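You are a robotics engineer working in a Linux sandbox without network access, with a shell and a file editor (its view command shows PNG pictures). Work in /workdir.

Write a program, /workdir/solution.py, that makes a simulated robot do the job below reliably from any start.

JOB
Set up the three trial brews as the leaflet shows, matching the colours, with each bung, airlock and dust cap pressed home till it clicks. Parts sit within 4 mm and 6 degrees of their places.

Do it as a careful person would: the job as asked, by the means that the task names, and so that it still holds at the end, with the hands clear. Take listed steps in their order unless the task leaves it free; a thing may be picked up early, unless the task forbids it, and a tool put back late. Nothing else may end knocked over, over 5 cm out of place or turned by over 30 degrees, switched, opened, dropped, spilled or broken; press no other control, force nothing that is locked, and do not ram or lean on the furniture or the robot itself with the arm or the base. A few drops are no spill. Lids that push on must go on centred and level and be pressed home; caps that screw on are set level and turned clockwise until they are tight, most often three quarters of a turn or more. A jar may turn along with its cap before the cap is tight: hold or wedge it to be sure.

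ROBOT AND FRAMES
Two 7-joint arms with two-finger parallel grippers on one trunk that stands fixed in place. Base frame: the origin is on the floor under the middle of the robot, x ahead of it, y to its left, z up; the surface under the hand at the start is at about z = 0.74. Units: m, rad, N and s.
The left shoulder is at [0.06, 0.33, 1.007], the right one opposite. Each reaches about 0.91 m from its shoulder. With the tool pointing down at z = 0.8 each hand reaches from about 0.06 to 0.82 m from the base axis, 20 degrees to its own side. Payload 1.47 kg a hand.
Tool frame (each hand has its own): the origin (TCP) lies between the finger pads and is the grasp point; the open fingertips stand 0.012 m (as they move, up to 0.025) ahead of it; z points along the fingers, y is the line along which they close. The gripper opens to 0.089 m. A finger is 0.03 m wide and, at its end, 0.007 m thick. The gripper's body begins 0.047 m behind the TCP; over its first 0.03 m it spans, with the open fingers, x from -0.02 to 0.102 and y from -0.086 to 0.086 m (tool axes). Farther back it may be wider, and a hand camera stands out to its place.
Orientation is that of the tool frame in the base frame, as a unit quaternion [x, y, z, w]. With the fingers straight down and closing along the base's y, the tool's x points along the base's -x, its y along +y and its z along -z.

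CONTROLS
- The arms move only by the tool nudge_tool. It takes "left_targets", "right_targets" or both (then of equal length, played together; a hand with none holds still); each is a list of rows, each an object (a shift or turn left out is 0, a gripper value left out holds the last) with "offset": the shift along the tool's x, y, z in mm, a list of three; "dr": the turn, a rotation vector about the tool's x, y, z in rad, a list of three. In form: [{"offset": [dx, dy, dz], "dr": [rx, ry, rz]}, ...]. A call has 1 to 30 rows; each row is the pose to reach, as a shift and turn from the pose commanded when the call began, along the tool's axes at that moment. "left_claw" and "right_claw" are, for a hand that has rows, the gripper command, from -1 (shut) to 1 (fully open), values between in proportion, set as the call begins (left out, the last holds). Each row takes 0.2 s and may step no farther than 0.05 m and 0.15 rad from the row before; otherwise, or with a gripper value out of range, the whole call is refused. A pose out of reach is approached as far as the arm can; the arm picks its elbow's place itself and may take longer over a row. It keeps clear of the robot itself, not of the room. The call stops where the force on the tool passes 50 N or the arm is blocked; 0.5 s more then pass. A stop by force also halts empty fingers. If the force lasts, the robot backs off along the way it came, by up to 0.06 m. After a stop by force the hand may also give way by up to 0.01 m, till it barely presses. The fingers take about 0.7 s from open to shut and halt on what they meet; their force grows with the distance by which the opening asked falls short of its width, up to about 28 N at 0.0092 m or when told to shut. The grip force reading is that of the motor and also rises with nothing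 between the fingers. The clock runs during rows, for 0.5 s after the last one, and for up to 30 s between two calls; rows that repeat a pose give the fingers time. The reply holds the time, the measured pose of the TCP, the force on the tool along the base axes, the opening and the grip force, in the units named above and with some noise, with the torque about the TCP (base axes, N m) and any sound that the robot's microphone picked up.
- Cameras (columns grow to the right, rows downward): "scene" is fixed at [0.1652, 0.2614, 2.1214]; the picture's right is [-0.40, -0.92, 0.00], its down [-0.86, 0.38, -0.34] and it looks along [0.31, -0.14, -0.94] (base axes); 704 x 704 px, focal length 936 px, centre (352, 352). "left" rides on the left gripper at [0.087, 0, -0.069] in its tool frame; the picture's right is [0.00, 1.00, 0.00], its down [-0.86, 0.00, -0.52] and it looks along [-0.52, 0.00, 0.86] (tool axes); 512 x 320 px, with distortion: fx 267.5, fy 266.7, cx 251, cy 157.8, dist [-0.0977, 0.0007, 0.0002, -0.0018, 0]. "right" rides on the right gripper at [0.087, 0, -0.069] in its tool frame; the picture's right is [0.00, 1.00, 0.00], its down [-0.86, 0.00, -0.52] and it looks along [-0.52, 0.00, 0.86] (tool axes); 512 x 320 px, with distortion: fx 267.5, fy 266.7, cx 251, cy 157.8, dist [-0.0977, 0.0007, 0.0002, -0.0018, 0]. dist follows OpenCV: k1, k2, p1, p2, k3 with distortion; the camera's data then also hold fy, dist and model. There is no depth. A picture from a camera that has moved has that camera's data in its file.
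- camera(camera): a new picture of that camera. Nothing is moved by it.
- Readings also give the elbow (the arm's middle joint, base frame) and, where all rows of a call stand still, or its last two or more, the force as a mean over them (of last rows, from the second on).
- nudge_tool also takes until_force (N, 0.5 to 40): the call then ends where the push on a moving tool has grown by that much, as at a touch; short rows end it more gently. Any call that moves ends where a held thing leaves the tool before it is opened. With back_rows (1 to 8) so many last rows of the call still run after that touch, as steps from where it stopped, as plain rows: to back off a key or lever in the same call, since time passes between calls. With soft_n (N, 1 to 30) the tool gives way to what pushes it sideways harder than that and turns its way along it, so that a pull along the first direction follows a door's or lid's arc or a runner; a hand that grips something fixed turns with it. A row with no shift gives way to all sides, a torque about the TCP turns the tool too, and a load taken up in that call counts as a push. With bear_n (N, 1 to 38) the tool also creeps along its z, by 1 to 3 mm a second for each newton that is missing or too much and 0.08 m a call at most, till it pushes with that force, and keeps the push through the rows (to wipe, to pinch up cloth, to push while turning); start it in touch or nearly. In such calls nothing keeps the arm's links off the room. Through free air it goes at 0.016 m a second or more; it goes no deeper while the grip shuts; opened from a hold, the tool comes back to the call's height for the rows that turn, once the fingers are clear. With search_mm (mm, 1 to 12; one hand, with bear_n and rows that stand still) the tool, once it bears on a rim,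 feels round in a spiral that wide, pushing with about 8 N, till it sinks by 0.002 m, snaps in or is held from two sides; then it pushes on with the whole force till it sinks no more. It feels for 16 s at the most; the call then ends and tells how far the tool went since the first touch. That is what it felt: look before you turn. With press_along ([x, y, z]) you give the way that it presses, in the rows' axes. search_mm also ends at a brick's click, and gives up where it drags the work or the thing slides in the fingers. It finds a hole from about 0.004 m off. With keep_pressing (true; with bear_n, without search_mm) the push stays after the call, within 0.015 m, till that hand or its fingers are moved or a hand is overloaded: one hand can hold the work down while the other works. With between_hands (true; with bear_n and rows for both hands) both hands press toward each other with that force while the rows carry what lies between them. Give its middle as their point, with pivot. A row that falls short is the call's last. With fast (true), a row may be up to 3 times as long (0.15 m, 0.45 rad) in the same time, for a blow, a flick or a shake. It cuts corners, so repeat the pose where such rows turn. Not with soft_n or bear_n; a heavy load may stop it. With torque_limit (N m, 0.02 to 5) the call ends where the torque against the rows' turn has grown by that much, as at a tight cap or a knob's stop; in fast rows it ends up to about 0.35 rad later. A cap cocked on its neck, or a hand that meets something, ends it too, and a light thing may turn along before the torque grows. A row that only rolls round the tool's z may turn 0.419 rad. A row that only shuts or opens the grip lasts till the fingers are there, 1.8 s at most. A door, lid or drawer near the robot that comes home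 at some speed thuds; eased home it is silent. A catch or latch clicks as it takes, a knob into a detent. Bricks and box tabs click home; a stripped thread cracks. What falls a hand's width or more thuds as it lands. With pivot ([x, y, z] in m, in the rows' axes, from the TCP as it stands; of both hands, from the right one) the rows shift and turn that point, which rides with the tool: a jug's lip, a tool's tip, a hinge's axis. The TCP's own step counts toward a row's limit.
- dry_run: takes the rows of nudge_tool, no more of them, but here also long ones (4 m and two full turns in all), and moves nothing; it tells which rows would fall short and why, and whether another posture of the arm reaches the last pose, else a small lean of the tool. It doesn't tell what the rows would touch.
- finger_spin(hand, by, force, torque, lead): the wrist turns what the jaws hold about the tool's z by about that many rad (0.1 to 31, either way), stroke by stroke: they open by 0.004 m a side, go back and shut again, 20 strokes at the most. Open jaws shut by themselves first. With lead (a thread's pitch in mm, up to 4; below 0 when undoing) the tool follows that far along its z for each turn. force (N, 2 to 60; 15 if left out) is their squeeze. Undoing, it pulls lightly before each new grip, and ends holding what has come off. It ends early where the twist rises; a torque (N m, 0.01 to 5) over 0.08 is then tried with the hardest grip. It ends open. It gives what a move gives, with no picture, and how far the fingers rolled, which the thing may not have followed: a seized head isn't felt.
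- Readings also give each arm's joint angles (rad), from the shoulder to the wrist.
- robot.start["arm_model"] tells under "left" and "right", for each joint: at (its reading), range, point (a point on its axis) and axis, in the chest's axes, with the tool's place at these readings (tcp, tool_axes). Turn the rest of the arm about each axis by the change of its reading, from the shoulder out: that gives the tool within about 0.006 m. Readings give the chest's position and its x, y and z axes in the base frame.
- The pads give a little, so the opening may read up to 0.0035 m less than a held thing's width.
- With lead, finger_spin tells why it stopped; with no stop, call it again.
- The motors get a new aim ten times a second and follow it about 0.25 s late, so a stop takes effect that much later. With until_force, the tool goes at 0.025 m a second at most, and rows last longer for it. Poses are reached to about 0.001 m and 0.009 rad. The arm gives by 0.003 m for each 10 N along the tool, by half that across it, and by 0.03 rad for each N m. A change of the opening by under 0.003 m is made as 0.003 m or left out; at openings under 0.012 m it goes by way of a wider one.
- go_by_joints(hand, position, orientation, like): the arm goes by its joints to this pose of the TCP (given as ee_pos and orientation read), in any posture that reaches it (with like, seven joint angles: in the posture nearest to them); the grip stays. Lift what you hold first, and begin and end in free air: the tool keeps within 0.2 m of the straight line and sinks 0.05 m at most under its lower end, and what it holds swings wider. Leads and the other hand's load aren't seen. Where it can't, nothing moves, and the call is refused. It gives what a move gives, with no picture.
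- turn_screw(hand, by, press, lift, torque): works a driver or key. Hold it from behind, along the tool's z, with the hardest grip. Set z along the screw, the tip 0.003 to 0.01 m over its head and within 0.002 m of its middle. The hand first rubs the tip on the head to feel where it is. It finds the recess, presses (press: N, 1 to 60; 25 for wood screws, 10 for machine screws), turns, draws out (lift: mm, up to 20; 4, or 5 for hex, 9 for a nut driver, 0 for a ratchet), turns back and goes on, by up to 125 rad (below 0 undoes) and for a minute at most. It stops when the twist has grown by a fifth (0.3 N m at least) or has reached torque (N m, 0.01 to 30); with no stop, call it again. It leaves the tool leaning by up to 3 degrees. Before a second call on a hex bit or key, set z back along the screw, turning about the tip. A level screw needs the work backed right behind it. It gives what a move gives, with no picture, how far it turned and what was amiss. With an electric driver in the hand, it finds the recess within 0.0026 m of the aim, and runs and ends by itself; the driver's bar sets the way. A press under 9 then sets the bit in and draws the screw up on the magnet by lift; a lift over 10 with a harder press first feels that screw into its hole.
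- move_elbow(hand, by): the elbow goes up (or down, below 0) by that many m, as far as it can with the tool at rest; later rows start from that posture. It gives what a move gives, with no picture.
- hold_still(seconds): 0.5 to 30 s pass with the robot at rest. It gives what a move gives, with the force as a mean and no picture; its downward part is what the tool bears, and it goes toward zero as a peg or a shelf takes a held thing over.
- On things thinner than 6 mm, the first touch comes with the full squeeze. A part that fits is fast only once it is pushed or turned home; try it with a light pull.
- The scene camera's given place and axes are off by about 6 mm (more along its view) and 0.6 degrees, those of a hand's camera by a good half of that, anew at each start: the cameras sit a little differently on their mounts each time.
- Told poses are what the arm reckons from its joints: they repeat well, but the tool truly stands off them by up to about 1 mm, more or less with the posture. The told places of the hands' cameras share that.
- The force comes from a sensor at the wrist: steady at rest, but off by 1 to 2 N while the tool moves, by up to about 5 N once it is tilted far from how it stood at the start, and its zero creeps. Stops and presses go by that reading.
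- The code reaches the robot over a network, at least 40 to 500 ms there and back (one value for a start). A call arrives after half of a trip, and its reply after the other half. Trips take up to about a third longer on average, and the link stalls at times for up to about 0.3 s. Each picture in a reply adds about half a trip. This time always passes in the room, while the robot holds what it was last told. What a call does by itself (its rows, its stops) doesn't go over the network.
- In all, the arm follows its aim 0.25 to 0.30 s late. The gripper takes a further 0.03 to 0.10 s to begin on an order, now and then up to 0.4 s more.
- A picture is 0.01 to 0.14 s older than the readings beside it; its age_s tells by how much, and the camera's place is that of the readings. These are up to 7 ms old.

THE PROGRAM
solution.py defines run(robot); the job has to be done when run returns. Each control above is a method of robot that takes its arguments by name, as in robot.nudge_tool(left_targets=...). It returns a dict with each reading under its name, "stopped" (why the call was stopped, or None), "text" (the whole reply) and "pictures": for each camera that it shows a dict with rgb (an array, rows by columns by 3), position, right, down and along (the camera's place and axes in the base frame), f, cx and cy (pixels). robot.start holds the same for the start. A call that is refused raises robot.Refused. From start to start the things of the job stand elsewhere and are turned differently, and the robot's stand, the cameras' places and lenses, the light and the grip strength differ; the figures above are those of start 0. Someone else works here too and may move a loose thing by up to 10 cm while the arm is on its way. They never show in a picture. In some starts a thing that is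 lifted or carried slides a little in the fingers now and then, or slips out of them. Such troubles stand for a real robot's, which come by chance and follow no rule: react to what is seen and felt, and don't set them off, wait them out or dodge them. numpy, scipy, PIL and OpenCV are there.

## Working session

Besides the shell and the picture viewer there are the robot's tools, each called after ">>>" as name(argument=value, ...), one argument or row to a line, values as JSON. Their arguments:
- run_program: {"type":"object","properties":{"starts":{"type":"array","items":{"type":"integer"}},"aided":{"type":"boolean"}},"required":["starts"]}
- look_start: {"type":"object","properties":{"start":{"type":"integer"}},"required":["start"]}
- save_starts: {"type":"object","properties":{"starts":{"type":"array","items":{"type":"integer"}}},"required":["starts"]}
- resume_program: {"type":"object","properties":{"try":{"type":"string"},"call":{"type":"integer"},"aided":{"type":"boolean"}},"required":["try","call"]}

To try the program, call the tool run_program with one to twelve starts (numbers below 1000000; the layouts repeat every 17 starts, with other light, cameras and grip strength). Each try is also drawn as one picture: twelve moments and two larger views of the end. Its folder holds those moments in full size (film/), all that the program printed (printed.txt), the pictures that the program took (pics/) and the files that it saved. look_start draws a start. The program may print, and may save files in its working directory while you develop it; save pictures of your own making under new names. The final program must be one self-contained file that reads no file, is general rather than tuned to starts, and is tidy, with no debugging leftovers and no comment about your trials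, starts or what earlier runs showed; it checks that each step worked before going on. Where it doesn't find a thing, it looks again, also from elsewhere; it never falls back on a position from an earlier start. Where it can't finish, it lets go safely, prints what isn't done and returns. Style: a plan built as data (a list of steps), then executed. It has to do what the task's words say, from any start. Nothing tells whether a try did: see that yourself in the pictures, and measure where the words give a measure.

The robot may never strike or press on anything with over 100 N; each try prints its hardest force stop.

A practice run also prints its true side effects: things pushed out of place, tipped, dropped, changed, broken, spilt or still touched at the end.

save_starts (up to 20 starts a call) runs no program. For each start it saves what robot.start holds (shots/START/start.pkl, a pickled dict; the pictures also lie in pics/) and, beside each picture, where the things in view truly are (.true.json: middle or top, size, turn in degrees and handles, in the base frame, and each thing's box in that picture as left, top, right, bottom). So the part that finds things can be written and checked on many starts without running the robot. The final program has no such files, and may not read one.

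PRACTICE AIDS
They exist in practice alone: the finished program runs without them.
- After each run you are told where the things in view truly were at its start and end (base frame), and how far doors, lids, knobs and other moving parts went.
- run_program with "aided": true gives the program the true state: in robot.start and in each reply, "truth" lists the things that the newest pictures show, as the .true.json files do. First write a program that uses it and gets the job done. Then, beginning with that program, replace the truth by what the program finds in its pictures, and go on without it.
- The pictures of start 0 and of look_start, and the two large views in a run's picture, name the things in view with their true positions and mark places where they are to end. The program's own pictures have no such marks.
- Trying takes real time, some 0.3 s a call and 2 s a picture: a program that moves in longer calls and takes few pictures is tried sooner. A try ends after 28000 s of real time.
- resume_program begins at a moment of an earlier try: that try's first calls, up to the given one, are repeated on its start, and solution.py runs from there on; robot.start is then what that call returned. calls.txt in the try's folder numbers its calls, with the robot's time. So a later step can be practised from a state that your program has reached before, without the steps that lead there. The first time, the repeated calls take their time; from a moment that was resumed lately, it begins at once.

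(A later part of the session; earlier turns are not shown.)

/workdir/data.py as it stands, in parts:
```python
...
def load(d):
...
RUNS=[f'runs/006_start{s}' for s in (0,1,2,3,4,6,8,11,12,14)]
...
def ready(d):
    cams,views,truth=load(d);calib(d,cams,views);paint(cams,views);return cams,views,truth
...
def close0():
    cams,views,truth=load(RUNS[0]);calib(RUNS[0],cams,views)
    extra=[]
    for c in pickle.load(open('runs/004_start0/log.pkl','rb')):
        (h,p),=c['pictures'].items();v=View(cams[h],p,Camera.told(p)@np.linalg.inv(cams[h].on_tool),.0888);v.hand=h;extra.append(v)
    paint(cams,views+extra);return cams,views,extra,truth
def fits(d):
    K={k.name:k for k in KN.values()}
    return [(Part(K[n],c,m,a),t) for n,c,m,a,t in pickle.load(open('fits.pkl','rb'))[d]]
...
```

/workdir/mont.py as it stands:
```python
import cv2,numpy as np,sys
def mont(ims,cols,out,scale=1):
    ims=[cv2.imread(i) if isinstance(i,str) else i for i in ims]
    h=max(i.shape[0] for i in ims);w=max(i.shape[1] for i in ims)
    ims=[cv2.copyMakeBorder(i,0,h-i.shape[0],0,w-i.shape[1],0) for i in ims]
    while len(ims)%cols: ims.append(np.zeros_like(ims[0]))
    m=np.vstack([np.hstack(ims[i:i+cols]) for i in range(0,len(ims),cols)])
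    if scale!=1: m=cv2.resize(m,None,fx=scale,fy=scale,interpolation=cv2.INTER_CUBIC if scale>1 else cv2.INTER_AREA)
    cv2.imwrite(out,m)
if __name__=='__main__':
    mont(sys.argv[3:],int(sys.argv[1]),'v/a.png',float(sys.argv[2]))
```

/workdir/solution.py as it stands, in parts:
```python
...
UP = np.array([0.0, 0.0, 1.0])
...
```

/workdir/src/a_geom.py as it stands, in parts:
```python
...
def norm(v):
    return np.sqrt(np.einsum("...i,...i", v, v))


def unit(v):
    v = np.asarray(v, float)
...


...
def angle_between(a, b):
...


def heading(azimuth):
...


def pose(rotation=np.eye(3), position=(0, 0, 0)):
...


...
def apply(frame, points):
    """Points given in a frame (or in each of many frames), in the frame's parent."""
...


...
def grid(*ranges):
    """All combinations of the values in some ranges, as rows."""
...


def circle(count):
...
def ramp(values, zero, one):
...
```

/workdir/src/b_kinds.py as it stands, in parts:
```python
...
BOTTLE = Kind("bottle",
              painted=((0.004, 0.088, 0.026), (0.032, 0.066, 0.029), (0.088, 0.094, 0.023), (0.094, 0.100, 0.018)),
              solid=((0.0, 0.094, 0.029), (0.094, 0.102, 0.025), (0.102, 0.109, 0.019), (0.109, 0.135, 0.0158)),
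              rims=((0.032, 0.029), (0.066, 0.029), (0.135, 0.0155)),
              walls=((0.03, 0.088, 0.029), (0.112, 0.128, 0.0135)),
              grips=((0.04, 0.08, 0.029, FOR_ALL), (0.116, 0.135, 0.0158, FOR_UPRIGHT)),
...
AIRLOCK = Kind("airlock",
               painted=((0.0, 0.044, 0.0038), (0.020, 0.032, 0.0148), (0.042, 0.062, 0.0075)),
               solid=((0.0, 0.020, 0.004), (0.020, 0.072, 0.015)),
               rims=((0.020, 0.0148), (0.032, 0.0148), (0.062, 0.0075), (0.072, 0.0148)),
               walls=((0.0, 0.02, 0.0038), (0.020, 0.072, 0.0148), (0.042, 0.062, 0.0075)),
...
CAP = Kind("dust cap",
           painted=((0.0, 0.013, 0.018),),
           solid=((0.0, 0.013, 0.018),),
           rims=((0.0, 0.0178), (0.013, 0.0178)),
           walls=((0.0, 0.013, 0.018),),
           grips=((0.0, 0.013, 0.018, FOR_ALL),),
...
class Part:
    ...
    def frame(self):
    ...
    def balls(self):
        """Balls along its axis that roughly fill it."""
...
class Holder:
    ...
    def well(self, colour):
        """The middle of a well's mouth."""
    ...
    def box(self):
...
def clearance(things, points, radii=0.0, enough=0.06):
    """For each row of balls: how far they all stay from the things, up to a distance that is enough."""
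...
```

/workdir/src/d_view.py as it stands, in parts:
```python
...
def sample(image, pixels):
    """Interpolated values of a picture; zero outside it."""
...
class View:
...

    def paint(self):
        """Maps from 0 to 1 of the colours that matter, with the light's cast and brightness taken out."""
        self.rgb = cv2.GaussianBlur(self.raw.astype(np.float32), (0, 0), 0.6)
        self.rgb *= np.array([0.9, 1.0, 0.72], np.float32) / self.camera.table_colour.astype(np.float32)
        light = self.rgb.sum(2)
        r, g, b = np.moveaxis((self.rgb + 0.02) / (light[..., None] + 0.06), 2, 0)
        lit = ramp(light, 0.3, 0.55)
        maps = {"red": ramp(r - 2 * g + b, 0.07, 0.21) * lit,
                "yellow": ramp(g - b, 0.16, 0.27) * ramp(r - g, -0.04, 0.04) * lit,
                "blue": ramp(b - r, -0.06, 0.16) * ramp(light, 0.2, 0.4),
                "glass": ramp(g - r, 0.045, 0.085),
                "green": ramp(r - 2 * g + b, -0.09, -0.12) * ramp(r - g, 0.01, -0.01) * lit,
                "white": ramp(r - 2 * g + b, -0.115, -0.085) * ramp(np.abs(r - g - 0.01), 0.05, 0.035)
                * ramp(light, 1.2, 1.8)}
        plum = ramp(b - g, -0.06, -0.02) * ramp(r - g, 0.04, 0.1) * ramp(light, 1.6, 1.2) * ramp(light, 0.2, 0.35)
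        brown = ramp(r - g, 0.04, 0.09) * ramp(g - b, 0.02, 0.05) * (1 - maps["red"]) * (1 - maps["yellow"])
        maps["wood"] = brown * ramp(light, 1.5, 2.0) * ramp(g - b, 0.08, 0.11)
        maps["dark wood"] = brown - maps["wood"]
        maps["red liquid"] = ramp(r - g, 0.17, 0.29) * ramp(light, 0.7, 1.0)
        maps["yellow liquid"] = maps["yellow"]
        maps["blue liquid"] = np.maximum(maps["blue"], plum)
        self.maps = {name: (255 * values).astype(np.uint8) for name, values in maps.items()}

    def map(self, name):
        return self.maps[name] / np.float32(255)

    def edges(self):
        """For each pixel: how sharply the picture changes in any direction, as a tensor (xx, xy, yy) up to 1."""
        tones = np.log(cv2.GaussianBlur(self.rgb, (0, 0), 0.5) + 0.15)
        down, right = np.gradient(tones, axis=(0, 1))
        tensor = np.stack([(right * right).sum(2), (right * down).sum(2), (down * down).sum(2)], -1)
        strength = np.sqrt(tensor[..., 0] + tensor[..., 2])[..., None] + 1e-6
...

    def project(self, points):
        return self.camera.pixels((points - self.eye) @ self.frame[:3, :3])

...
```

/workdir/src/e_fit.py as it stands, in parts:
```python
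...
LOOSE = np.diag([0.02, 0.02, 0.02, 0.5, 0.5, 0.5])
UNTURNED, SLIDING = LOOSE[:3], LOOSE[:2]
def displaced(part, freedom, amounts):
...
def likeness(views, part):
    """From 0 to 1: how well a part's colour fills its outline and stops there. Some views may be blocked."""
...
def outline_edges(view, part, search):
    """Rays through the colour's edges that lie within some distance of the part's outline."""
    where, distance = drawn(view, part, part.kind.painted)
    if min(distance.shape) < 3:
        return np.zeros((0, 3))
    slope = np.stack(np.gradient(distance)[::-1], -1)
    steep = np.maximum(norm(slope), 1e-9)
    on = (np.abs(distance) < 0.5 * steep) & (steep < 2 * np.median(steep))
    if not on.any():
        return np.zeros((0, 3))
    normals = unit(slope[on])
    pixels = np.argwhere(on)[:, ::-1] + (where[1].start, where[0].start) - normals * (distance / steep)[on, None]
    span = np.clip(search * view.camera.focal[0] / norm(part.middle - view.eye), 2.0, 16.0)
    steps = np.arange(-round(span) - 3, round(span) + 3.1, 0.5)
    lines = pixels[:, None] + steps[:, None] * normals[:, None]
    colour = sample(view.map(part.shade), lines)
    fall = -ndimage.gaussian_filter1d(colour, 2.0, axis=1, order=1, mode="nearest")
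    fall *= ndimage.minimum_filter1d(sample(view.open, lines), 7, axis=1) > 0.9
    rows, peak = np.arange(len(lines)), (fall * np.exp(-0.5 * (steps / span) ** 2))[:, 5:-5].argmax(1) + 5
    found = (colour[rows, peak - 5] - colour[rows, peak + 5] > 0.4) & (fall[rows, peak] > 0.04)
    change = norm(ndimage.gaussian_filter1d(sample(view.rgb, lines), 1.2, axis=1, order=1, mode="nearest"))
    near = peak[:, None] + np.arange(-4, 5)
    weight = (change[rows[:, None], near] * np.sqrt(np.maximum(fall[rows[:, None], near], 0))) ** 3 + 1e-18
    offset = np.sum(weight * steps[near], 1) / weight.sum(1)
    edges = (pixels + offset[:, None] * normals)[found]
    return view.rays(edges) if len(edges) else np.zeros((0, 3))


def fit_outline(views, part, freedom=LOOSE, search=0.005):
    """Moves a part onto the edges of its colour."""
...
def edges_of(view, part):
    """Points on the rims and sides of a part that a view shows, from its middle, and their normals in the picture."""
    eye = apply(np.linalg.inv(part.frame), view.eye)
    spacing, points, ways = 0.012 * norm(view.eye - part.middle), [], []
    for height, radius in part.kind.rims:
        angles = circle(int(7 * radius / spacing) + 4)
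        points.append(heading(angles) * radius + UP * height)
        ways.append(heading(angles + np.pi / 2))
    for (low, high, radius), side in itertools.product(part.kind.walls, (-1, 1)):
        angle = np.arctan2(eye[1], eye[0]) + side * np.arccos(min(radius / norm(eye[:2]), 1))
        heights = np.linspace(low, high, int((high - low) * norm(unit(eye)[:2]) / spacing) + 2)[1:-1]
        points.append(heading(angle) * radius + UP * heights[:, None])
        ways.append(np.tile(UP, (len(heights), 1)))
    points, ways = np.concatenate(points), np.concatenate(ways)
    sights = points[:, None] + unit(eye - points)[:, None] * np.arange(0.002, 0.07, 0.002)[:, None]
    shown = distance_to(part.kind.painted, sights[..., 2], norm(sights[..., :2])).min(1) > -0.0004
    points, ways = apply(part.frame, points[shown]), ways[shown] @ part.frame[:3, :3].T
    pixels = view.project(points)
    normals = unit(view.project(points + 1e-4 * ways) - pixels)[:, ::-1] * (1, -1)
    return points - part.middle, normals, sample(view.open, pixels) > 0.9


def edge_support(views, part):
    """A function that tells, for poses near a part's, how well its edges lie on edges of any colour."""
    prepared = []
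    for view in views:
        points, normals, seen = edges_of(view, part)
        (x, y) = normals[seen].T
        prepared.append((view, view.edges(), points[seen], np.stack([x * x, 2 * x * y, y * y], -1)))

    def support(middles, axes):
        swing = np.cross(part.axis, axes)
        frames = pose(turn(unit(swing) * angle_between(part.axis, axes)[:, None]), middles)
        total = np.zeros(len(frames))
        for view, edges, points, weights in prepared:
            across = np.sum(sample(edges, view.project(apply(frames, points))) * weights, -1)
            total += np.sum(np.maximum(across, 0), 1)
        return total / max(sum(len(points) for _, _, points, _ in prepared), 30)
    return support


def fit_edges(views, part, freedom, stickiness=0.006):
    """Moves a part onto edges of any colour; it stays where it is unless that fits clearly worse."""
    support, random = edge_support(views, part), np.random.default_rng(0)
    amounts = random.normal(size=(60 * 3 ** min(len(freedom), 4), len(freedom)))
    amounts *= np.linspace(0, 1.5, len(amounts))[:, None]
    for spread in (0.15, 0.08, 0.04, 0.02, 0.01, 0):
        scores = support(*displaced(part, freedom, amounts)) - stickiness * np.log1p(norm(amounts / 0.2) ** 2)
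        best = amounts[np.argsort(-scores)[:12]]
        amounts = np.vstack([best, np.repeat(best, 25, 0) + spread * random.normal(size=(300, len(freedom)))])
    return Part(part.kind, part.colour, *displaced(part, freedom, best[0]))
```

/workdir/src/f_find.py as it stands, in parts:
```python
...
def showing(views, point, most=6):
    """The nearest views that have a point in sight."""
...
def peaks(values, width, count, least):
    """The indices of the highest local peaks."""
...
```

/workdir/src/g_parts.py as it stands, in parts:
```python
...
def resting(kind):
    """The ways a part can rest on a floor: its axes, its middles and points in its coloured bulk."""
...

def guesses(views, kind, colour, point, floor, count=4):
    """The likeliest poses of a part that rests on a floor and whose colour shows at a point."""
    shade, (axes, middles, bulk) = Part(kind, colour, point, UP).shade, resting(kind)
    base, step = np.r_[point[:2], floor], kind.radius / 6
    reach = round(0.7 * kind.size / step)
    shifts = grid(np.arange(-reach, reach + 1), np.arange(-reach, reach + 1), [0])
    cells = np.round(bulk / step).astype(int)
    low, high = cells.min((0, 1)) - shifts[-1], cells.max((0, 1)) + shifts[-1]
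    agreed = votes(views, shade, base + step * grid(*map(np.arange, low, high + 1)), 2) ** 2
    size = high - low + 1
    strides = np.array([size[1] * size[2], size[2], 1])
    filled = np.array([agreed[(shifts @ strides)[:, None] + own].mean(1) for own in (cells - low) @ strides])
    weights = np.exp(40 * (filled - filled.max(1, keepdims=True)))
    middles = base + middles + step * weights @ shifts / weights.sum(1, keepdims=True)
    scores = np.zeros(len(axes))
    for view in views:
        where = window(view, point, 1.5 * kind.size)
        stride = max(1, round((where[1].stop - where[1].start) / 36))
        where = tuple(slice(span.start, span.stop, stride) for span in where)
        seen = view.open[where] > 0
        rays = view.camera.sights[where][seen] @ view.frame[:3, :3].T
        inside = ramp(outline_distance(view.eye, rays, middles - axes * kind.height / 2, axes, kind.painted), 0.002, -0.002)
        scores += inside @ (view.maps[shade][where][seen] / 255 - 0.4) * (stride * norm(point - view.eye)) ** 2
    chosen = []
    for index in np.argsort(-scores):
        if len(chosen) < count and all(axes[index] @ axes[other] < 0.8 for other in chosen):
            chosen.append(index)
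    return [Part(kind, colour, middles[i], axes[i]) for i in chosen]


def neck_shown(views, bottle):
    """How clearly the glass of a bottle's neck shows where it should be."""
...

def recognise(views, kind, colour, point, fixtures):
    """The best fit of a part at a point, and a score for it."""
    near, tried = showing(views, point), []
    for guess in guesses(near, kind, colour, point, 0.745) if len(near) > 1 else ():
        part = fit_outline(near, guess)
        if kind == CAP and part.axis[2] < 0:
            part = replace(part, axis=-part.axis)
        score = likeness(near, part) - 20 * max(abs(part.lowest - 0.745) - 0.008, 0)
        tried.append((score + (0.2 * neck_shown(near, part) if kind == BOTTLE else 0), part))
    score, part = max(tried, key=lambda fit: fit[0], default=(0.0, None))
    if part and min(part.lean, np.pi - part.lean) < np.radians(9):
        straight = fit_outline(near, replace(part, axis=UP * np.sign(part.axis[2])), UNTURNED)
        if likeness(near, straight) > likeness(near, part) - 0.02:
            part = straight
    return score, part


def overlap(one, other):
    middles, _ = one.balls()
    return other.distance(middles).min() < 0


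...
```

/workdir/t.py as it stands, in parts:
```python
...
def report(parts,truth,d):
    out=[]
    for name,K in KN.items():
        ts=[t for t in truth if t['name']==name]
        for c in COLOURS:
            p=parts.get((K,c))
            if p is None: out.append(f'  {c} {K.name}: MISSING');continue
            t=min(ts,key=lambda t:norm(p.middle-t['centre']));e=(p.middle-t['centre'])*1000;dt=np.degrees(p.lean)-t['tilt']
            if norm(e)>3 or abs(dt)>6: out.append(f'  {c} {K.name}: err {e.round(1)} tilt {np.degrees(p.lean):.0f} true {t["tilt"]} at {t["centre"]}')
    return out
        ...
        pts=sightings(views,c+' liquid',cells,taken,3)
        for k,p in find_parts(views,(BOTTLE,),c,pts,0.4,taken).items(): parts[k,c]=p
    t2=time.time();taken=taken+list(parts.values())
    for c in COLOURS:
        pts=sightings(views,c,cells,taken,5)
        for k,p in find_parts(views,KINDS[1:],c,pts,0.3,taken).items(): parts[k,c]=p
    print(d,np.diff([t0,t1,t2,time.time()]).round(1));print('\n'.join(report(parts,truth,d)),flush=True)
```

View /workdir/v/a.png

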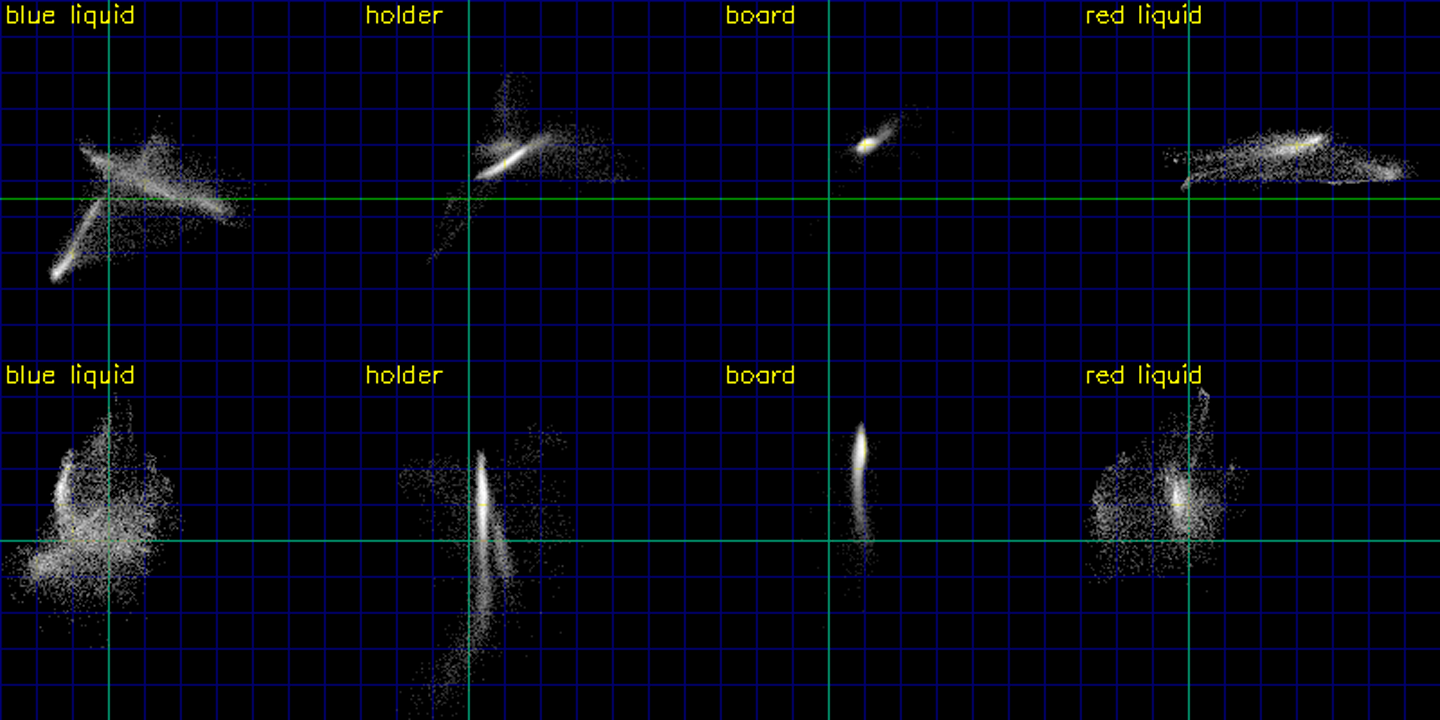

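```bash
cd /workdir && cat >> data.py <<'E'
def eov(v,parts,centre,r,size=300,gain=1):
    p=v.project(centre);half=r*267/norm(centre-v.eye);S=size/2/half
    M=np.array([[S,0,size/2-S*p[0]],[0,S,size/2-S*p[1]]]);im=cv2.warpAffine(cv2.convertScaleAbs(v.raw[...,::-1].copy(),alpha=gain),M,(size,size),flags=cv2.INTER_CUBIC)
    for pt in parts:
        P,n,seen=edges_of(v,pt)
        for q in v.project(P[seen]+pt.middle)@M[:,:2].T+M[:,2]: cv2.circle(im,(int(round(q[0])),int(round(q[1]))),1,(255,255,255),-1)
    return im
E
cat > t2.py <<'E'
exec(open('data.py').read())
cams,views,extra,truth=close0();G=pickle.load(open('gtb.pkl','rb'))[RUNS[0]]
ims=[]
for c,cen,ax in G:
    near=showing(views+extra,cen,8);p=Part(BOTTLE,c,cen,ax);t0=time.time()
    q=fit_edges(near,p,np.diag([.004]*3+[.1]*3));print(c,(q.middle-cen)*1000,np.degrees(q.lean),edge_support(near,q)(q.middle[None],q.axis[None]),time.time()-t0)
    ims+=[eov(v,[q],cen,0.085,400,1.3) for v in near[:4]]
mont(ims,4,'v/a.png',1)
E
python3 t2.py
```

```text
red [ 0.2665 -0.8085  0.4414] 0.6248045598979935 [0.5664] 0.6814212799072266
yellow [ 0.6728 -0.8611  1.9284] 2.354234904200393 [0.5148] 0.7565360069274902
blue [0.8628 0.1321 0.1261] 89.32173836781885 [0.4408] 0.7286663055419922
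```

View /workdir/v/a.png

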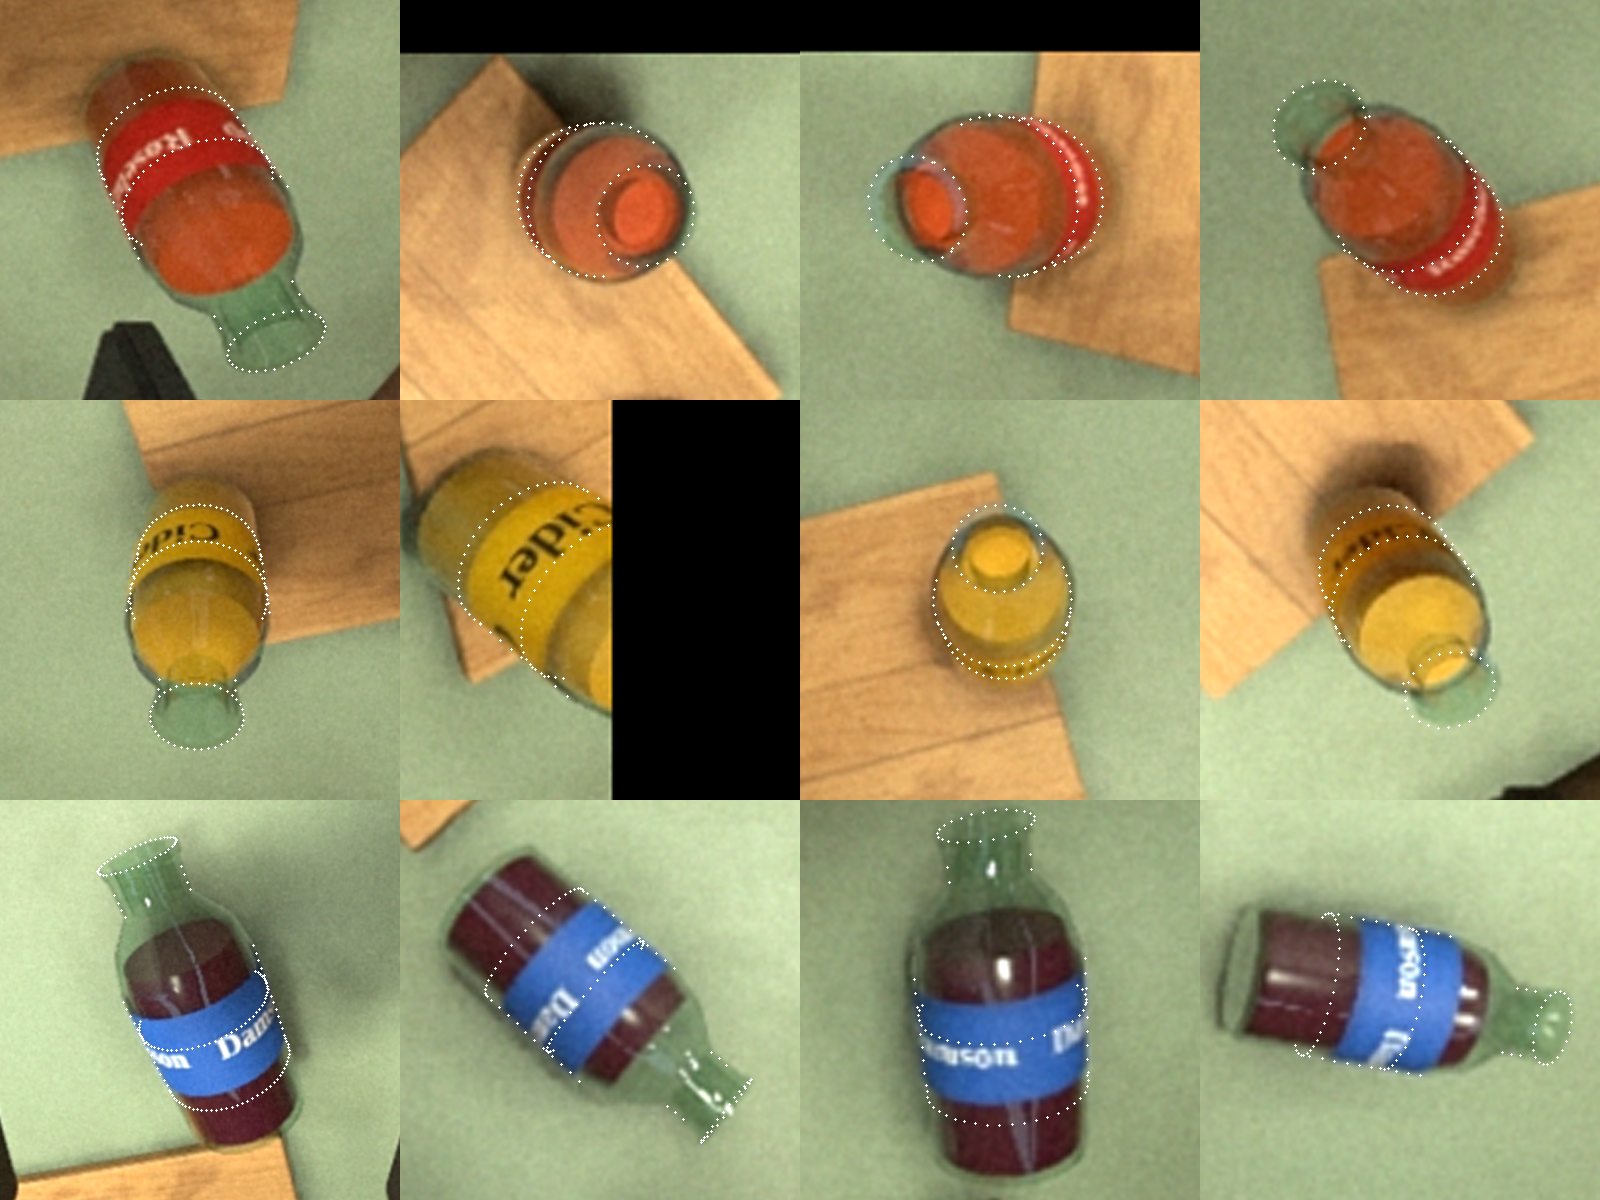

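```bash
cd /workdir && cat > t2.py <<'E'
exec(open('data.py').read())
G=pickle.load(open('gtb.pkl','rb'))
acc={}
def scan(v,p,E):
    K=p.kind;hs=np.arange(-0.004,K.height+0.004,0.0005);rs=np.arange(0.002,K.radius+0.004,0.0005)
    eye=apply(np.linalg.inv(p.frame),v.eye);a0=np.arctan2(eye[1],eye[0])
    out=[]
    for angs in (a0+np.linspace(-1.3,1.3,14),a0+np.pi+np.linspace(-1.3,1.3,14)):
        g=grid(hs,rs,angs);P=apply(p.frame,heading(g[:,2])*g[:,1:2]+UP*g[:,:1]);W=heading(g[:,2]+np.pi/2)@p.frame[:3,:3].T
        px=v.project(P);x,y=(unit(v.project(P+1e-4*W)-px)[:,::-1]*(1,-1)).T
        s=np.sum(sample(E,px)*np.stack([x*x,2*x*y,y*y],-1),-1);o=sample(v.open,px)>.9
        out.append(np.stack([(s*o).reshape(len(hs),len(rs),-1).sum(2),o.reshape(len(hs),len(rs),-1).sum(2)]))
    acc[K]=acc.get(K,0)+np.array(out)
def do(views,parts,lim):
    for v in views:
        E=v.edges()
        for p in parts:
            if norm(v.eye-p.middle)<lim*(1.3 if p.kind==BOTTLE else 1) and angle_between(v.eye-p.middle,p.axis)>0.5 and showing([v],p.middle): scan(v,p,E)
for d in RUNS:
    if d==RUNS[0]: cams,views,extra,truth=close0();views=views+extra
    else: cams,views,truth=ready(d)
    parts=[Part(BOTTLE,c,m,a) for c,m,a in G[d]]
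    for p,t in fits(d):
        if p.kind!=BOTTLE and (t['tilt']==0 or (norm(p.middle-t['centre'])<0.002 and abs(np.degrees(p.lean)-t['tilt'])<4)): parts.append(Part(p.kind,p.colour,np.array(t['centre']),UP if t['tilt']==0 else p.axis))
    do(views,parts,0.33)
ims=[]
for K,a in acc.items():
    for side in (0,1):
        m=a[side,0]/np.maximum(a[side,1],1);hs=np.arange(-0.004,K.height+0.004,0.0005);rs=np.arange(0.002,K.radius+0.004,0.0005)
        print(K.name,'near' if side==0 else 'far',int(a[side,1].max()),[(round(hs[i]*1000,1),round(rs[j]*1000,1),round(m[i,j],2)) for i,j in peaks(m,7,7,0.1)].__repr__().replace('np.float64',''))
        ims.append(cv2.resize(cv2.applyColorMap((np.clip(m[::-1]/0.8,0,1)*255).astype('u1'),cv2.COLORMAP_INFERNO),None,fx=3,fy=3,interpolation=0))
mont(ims,8,'v/a.png',1)
E
python3 t2.py
```

```text
bottle near 602 [((40.0), (29.0), (0.59)), ((4.5), (25.0), (0.54)), ((79.5), (29.0), (0.52)), ((63.0), (28.5), (0.5)), ((54.5), (29.5), (0.5)), ((94.0), (24.0), (0.47)), ((1.5), (13.5), (0.44))]
bottle far 602 [((94.0), (23.5), (0.54)), ((135.5), (15.0), (0.43)), ((79.0), (29.5), (0.39)), ((105.0), (15.0), (0.38)), ((113.5), (11.0), (0.36)), ((-3.0), (2.0), (0.33)), ((-4.0), (13.5), (0.32))]
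dust cap near 154 [((0.0), (17.5), (0.71)), ((12.0), (18.0), (0.67))]
dust cap far 154 [((12.5), (17.5), (0.64)), ((-4.0), (2.0), (0.19))]
bung near 126 [((28.5), (14.5), (0.75)), ((1.0), (7.5), (0.66)), ((15.0), (14.5), (0.64)), ((1.0), (3.0), (0.64)), ((15.0), (10.0), (0.55))]
bung far 126 [((0.5), (4.0), (0.64)), ((0.5), (8.0), (0.57)), ((15.5), (15.5), (0.38)), ((28.5), (2.0), (0.36)), ((26.5), (16.5), (0.34)), ((20.0), (2.0), (0.3)), ((16.5), (8.0), (0.26))]
airlock near 112 [((1.5), (2.0), (0.57)), ((64.5), (6.5), (0.57)), ((21.0), (13.0), (0.56)), ((31.5), (14.0), (0.52)), ((21.5), (4.0), (0.45)), ((31.5), (4.0), (0.32)), ((46.0), (2.0), (0.32))]
airlock far 112 [((1.0), (2.0), (0.57)), ((21.0), (13.5), (0.47)), ((67.0), (2.0), (0.4)), ((21.5), (2.5), (0.36)), ((32.0), (11.5), (0.33)), ((45.0), (2.0), (0.3)), ((32.0), (5.5), (0.29))]
```

View /workdir/v/a.png

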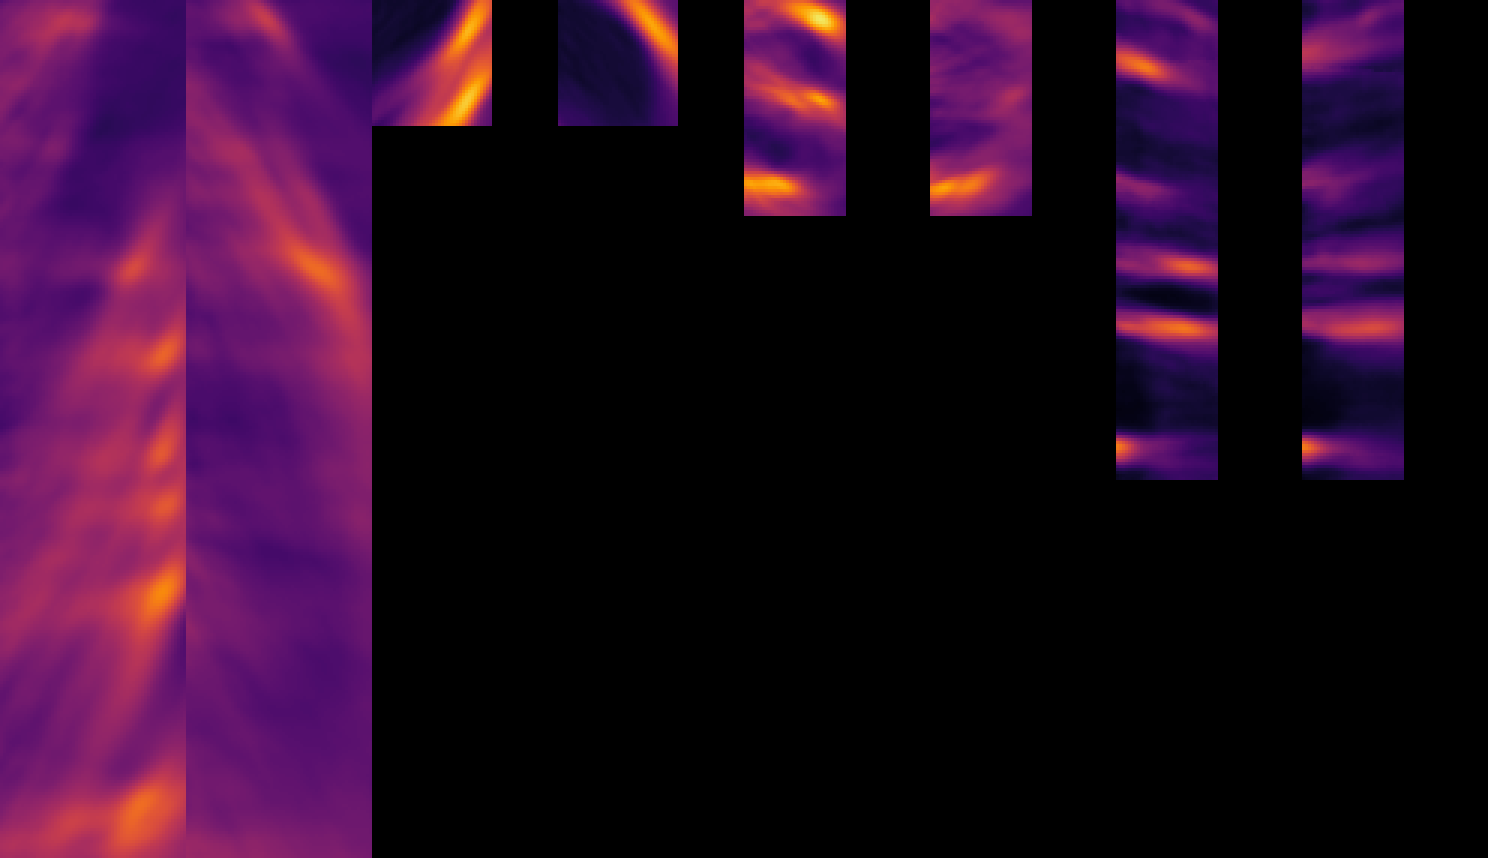

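```bash
cd /workdir && python3 - <<'E'
s=open('src/b_kinds.py').read()
s=s.replace('''painted=((0.004, 0.088, 0.026), (0.032, 0.066, 0.029), (0.088, 0.094, 0.023), (0.094, 0.100, 0.018)),''','''painted=((0.0045, 0.088, 0.0255), (0.04, 0.0795, 0.029), (0.088, 0.094, 0.024)),''')
s=s.replace('''rims=((0.032, 0.029), (0.066, 0.029), (0.135, 0.0155)),
              walls=((0.03, 0.088, 0.029), (0.112, 0.128, 0.0135)),''','''rims=((0.0045, 0.0255), (0.04, 0.029), (0.0795, 0.029), (0.094, 0.024), (0.135, 0.0153)),
              walls=((0.0045, 0.04, 0.0255), (0.04, 0.0795, 0.029), (0.112, 0.128, 0.0135)),''')
s=s.replace("(0.042, 0.062, 0.0075)","(0.045, 0.064, 0.0073)").replace("(0.062, 0.0075)","(0.064, 0.0073)").replace("(0.0, 0.044, 0.0038)","(0.0, 0.046, 0.0038)")
s=s.replace("rims=((0.0, 0.0178), (0.013, 0.0178))","rims=((0.0, 0.0178), (0.0125, 0.0178))")
open('src/b_kinds.py','w').write(s)

s=open('src/d_view.py').read()
a=s.index("    def paint(self):");b=s.index("    def project(self, points):")
s=s[:a]+'''    def paint(self):
        """Makes maps of the colours that matter and of the edges, with the light's cast and brightness taken out."""
        rgb = cv2.GaussianBlur(self.raw.astype(np.float32), (0, 0), 0.6)
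        rgb *= np.array([0.9, 1.0, 0.72], np.float32) / self.camera.table_colour.astype(np.float32)
        light = rgb.sum(2)
        r, g, b = np.moveaxis((rgb + 0.02) / (light[..., None] + 0.06), 2, 0)
        lit = ramp(light, 0.3, 0.55)
        maps = {"red": ramp(r - 2 * g + b, 0.07, 0.21) * lit,
                "yellow": ramp(g - b, 0.16, 0.27) * ramp(r - g, -0.04, 0.04) * lit,
                "blue": ramp(b - r, -0.06, 0.16) * ramp(light, 0.2, 0.4),
                "glass": ramp(g - r, 0.045, 0.085) * ramp(b - g, 0.0, -0.03),
                "green": ramp(r - 2 * g + b, -0.09, -0.12) * ramp(r - g, 0.01, -0.01) * lit,
                "white": ramp(r - 2 * g + b, -0.115, -0.085) * ramp(np.abs(r - g - 0.01), 0.05, 0.035)
                * ramp(light, 1.2, 1.8)}
        brown = ramp(r - g, 0.04, 0.09) * ramp(g - b, 0.02, 0.05) * (1 - maps["red"]) * (1 - maps["yellow"])
        maps["wood"] = brown * ramp(light, 1.5, 2.0) * ramp(g - b, 0.08, 0.11)
        maps["dark wood"] = brown - maps["wood"]
        plum = np.maximum(ramp(g - b - 0.55 * (r - g), 0.025, 0.0), 0.6 * ramp(g - b, 0.12, 0.09) * ramp(light, 1.4, 1.1))
        maps["red liquid"] = ramp(r - g, 0.17, 0.29) * ramp(light, 0.7, 1.0) * ramp(g - b, 0.01, 0.04)
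        maps["yellow liquid"] = maps["yellow"]
        maps["blue liquid"] = np.maximum(maps["blue"], plum * ramp(r - g, 0.0, 0.04) * ramp(light, 1.7, 1.3) * lit)
        self.maps = {name: (255 * values).astype(np.uint8) for name, values in maps.items()}
        down, right = np.gradient(np.log(cv2.GaussianBlur(rgb, (0, 0), 0.5) + 0.15), axis=(0, 1))
        tensor = np.stack([(right * right).sum(2), (right * down).sum(2), (down * down).sum(2)], -1)
        strength = np.sqrt(tensor[..., 0] + tensor[..., 2])[..., None] + 1e-6
        self.edges = (10000 * tensor / (strength * (strength + 0.08))).astype(np.int16)     # xx, xy, yy

    def map(self, name):
        return self.maps[name] / np.float32(255)

'''+s[b:]
open('src/d_view.py','w').write(s)

s=open('src/e_fit.py').read()
s=s.replace("sample(view.rgb, lines)","sample(np.sqrt(view.raw, dtype=np.float32), lines)")
a=s.index("    pixels = view.project(points)\n    normals = unit(view.project(points + 1e-4")
s=s[:a]+'''    pixels = view.project(points)
    normals = unit(view.project(points + 1e-4 * ways) - pixels)[:, ::-1] * (1, -1)
    seen = sample(view.open, pixels) > 0.9
    return points[seen], pixels[seen], normals[seen]


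def edge_profiles(views, part, freedom, steps):
    """How edge-like the pictures are at some steps across a part's edges, and how far these move with each freedom."""
    profiles, slopes = [], []
    for view in views:
        points, pixels, normals = edges_of(view, part)
        moves = freedom[:, None, :3] + np.cross(np.cross(part.axis, freedom[:, 3:])[:, None], points - part.middle)
        slopes.append(np.sum((view.project(points + 0.01 * moves) - pixels) * normals, -1) / 0.01)
        lines, (x, y) = pixels[:, None] + steps[:, None] * normals[:, None], normals.T
        across = np.einsum("nsk,kn->ns", sample(view.edges, lines), np.array([x * x, 2 * x * y, y * y]) / 10000)
        profiles.append(across * sample(view.open, lines))
    return np.concatenate(profiles).astype(np.float32), np.concatenate(slopes, 1).astype(np.float32)


def edge_support(views, part):
    """From 0 to 1: how much better a part's edges lie on edges of any colour than lines a little beside them."""
    profiles, _ = edge_profiles(views, part, SLIDING, np.array([0.0, -5, -3, 3, 5]))
    return np.sum(profiles[:, 0] - profiles[:, 1:].mean(1)) / max(len(profiles), 30)


def fit_edges(views, part, freedom, stickiness=0.006):
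    """Moves a part onto edges of any colour; it stays where it is unless that fits clearly worse."""
    random, amounts = np.random.default_rng(0), np.zeros(len(freedom))
    for spreads in ((1.0, 0.3, 0.15), (0.2, 0.1, 0.05), (0.04, 0.02, 0.01, 0.005)):
        now = Part(part.kind, part.colour, *displaced(part, freedom, amounts))
        spacing = 0.5 if spreads[0] == 1 else 0.2
        profiles, slopes = edge_profiles(views, now, freedom, spacing * np.arange(-60, 61))
        profiles[:, (0, -1)] = 0
        best, starts = np.zeros((1, len(freedom))), 121 * np.arange(len(profiles))
        for spread in spreads:
            count = 40 * 3 ** min(len(freedom), 4) if spread == 1 else 300
            tried = np.vstack([best, best[np.arange(count) % len(best)] + spread * random.normal(size=(count, len(freedom)))
                               * np.linspace(0.3, 1.3, count)[:, None]])
            places = np.clip(np.float32(tried / spacing) @ slopes + np.float32(60.5), 0, 120).astype(np.int32)
            support = profiles.ravel()[places + starts].sum(1) / max(len(profiles), 30)
            best = tried[np.argsort(stickiness * np.log1p(norm((amounts + tried) / 0.2) ** 2) - support)[:10]]
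        amounts = amounts + best[0]
    return Part(part.kind, part.colour, *displaced(part, freedom, amounts))


'''
s=s.replace('"""Points on the rims and sides of a part that a view shows, from its middle, and their normals in the picture."""','"""Points on the rims and sides of a part that a view shows, with their pixels and their normals in the picture."""')
open('src/e_fit.py','w').write(s)

s=open('src/g_parts.py').read()
s=s.replace("def guesses(views, kind, colour, point, floor, count=4):","def guesses(views, kind, colour, point, floor, fixtures, count=4):")
s=s.replace('''    chosen = []
    for index in np.argsort(-scores):
        if len(chosen) < count and''','''    chosen, free = [], clearance(fixtures, bulk + (middles - resting(kind)[1])[:, None], enough=0.01) > -0.008
    for index in np.argsort(-scores):
        if len(chosen) < count and free[index] and''')
s=s.replace("/ 255 - 0.4) * (stride","/ 255 - 0.3) * (stride")
a=s.index("def recognise(");b=s.index("def overlap(")
s=s[:a]+'''def credibility(views, part):
    """How well the pictures bear out a part's pose."""
    return likeness(views, part) + 2 * edge_support(views, part) + (0.2 * neck_shown(views, part) if part.kind == BOTTLE else 0)


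def settled(views, part):
    """A part fitted to the pictures from a rough pose; straight, if that fits nearly as well."""
    if part.kind == BOTTLE:
        part = fit_edges(views, part, 0.4 * LOOSE)
    else:
        part = fit_edges(views, fit_outline(views, part), np.diag([0.002] * 3 + [0.05 + 0.25 * (part.kind == CAP)] * 3))
    if min(part.lean, np.pi - part.lean) < np.radians(12):
        straight = fit_edges(views, replace(part, axis=UP * np.sign(part.axis[2])), 0.1 * UNTURNED)
        if credibility(views, straight) > credibility(views, part) - 0.05:
            return straight
    return part


def recognise(views, kind, colour, point, fixtures):
    """The best fit of a part at a point, and a score for it."""
    near, tried = showing(views, point), []
    rough = [(likeness(near, guess), guess) for guess in guesses(near, kind, colour, point, 0.745, fixtures)] if len(near) > 1 else []
    for score, guess in rough:
        if score > max(0.25, 0.75 * max(score for score, _ in rough)):
            part = settled(near, guess)
            sunk = -clearance(fixtures, part.balls()[0][None], enough=0.01)[0] + 0.003
            tried.append((credibility(near, part) - 30 * max(abs(part.lowest - 0.745) - 0.008, sunk, 0), part))
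    return max(tried, key=lambda fit: fit[0], default=(0.0, None))


'''+s[b:]
open('src/g_parts.py','w').write(s)
s=open('data.py').read()
s=s.replace('''        P,n,seen=edges_of(v,pt)
        for q in v.project(P[seen]+pt.middle)@''','''        P,px,n=edges_of(v,pt)
        for q in px@''')
open('data.py','w').write(s)
s=open('t.py').read()
s=s.replace("pts,0.4,taken)","pts,0.5,L+[H.box()])").replace("pts,0.3,taken)","pts,0.5,L+[H.box()])").replace("taken,5)","taken,9)")
s=s.replace("norm(e)>3 or abs(dt)>6","norm(e)>4 or abs(dt)>6").replace("for d in RUNS:","for d in RUNS[int(sys.argv[1])::2]:")
open('t.py','w').write(s)
E
export OMP_NUM_THREADS=1; (python3 t.py 0 > o0.txt 2>&1 & python3 t.py 1 > o1.txt 2>&1; wait); cat o0.txt o1.txt
```

```text
runs/006_start0 [ 1.4  4.3 30.4]

runs/006_start2 [ 1.5  3.7 31.6]
  yellow airlock: err [ 2.9 -2.4 -2.7] tilt 75 true 75 at [0.699, -0.455, 0.759]
runs/006_start4 [ 1.3  3.9 33.6]

runs/006_start8 [ 1.4  3.4 32.7]
  red bung: err [ 4.1  0.2 -3.5] tilt 73 true 70 at [0.549, -0.313, 0.755]
  blue bung: err [3.6 1.9 2.5] tilt 70 true 90 at [0.542, -0.244, 0.755]
  yellow airlock: err [3.1 1.5 2. ] tilt 90 true 90 at [0.836, -0.224, 0.754]
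  red dust cap: err [ 3.6  0.9 -2.3] tilt 0 true 0 at [0.617, -0.275, 0.756]
  yellow dust cap: err [ 4.7  0.3 -1.9] tilt 0 true 0 at [0.656, -0.358, 0.756]
runs/006_start12 [ 1.2  3.9 35.1]

runs/006_start1 [ 1.2  3.9 33.5]

runs/006_start3 [ 1.2  3.3 29.7]

runs/006_start6 [ 1.3  4.1 29.8]

runs/006_start11 [ 1.6  4.6 27.8]

runs/006_start14 [ 1.3  3.9 35.6]
```

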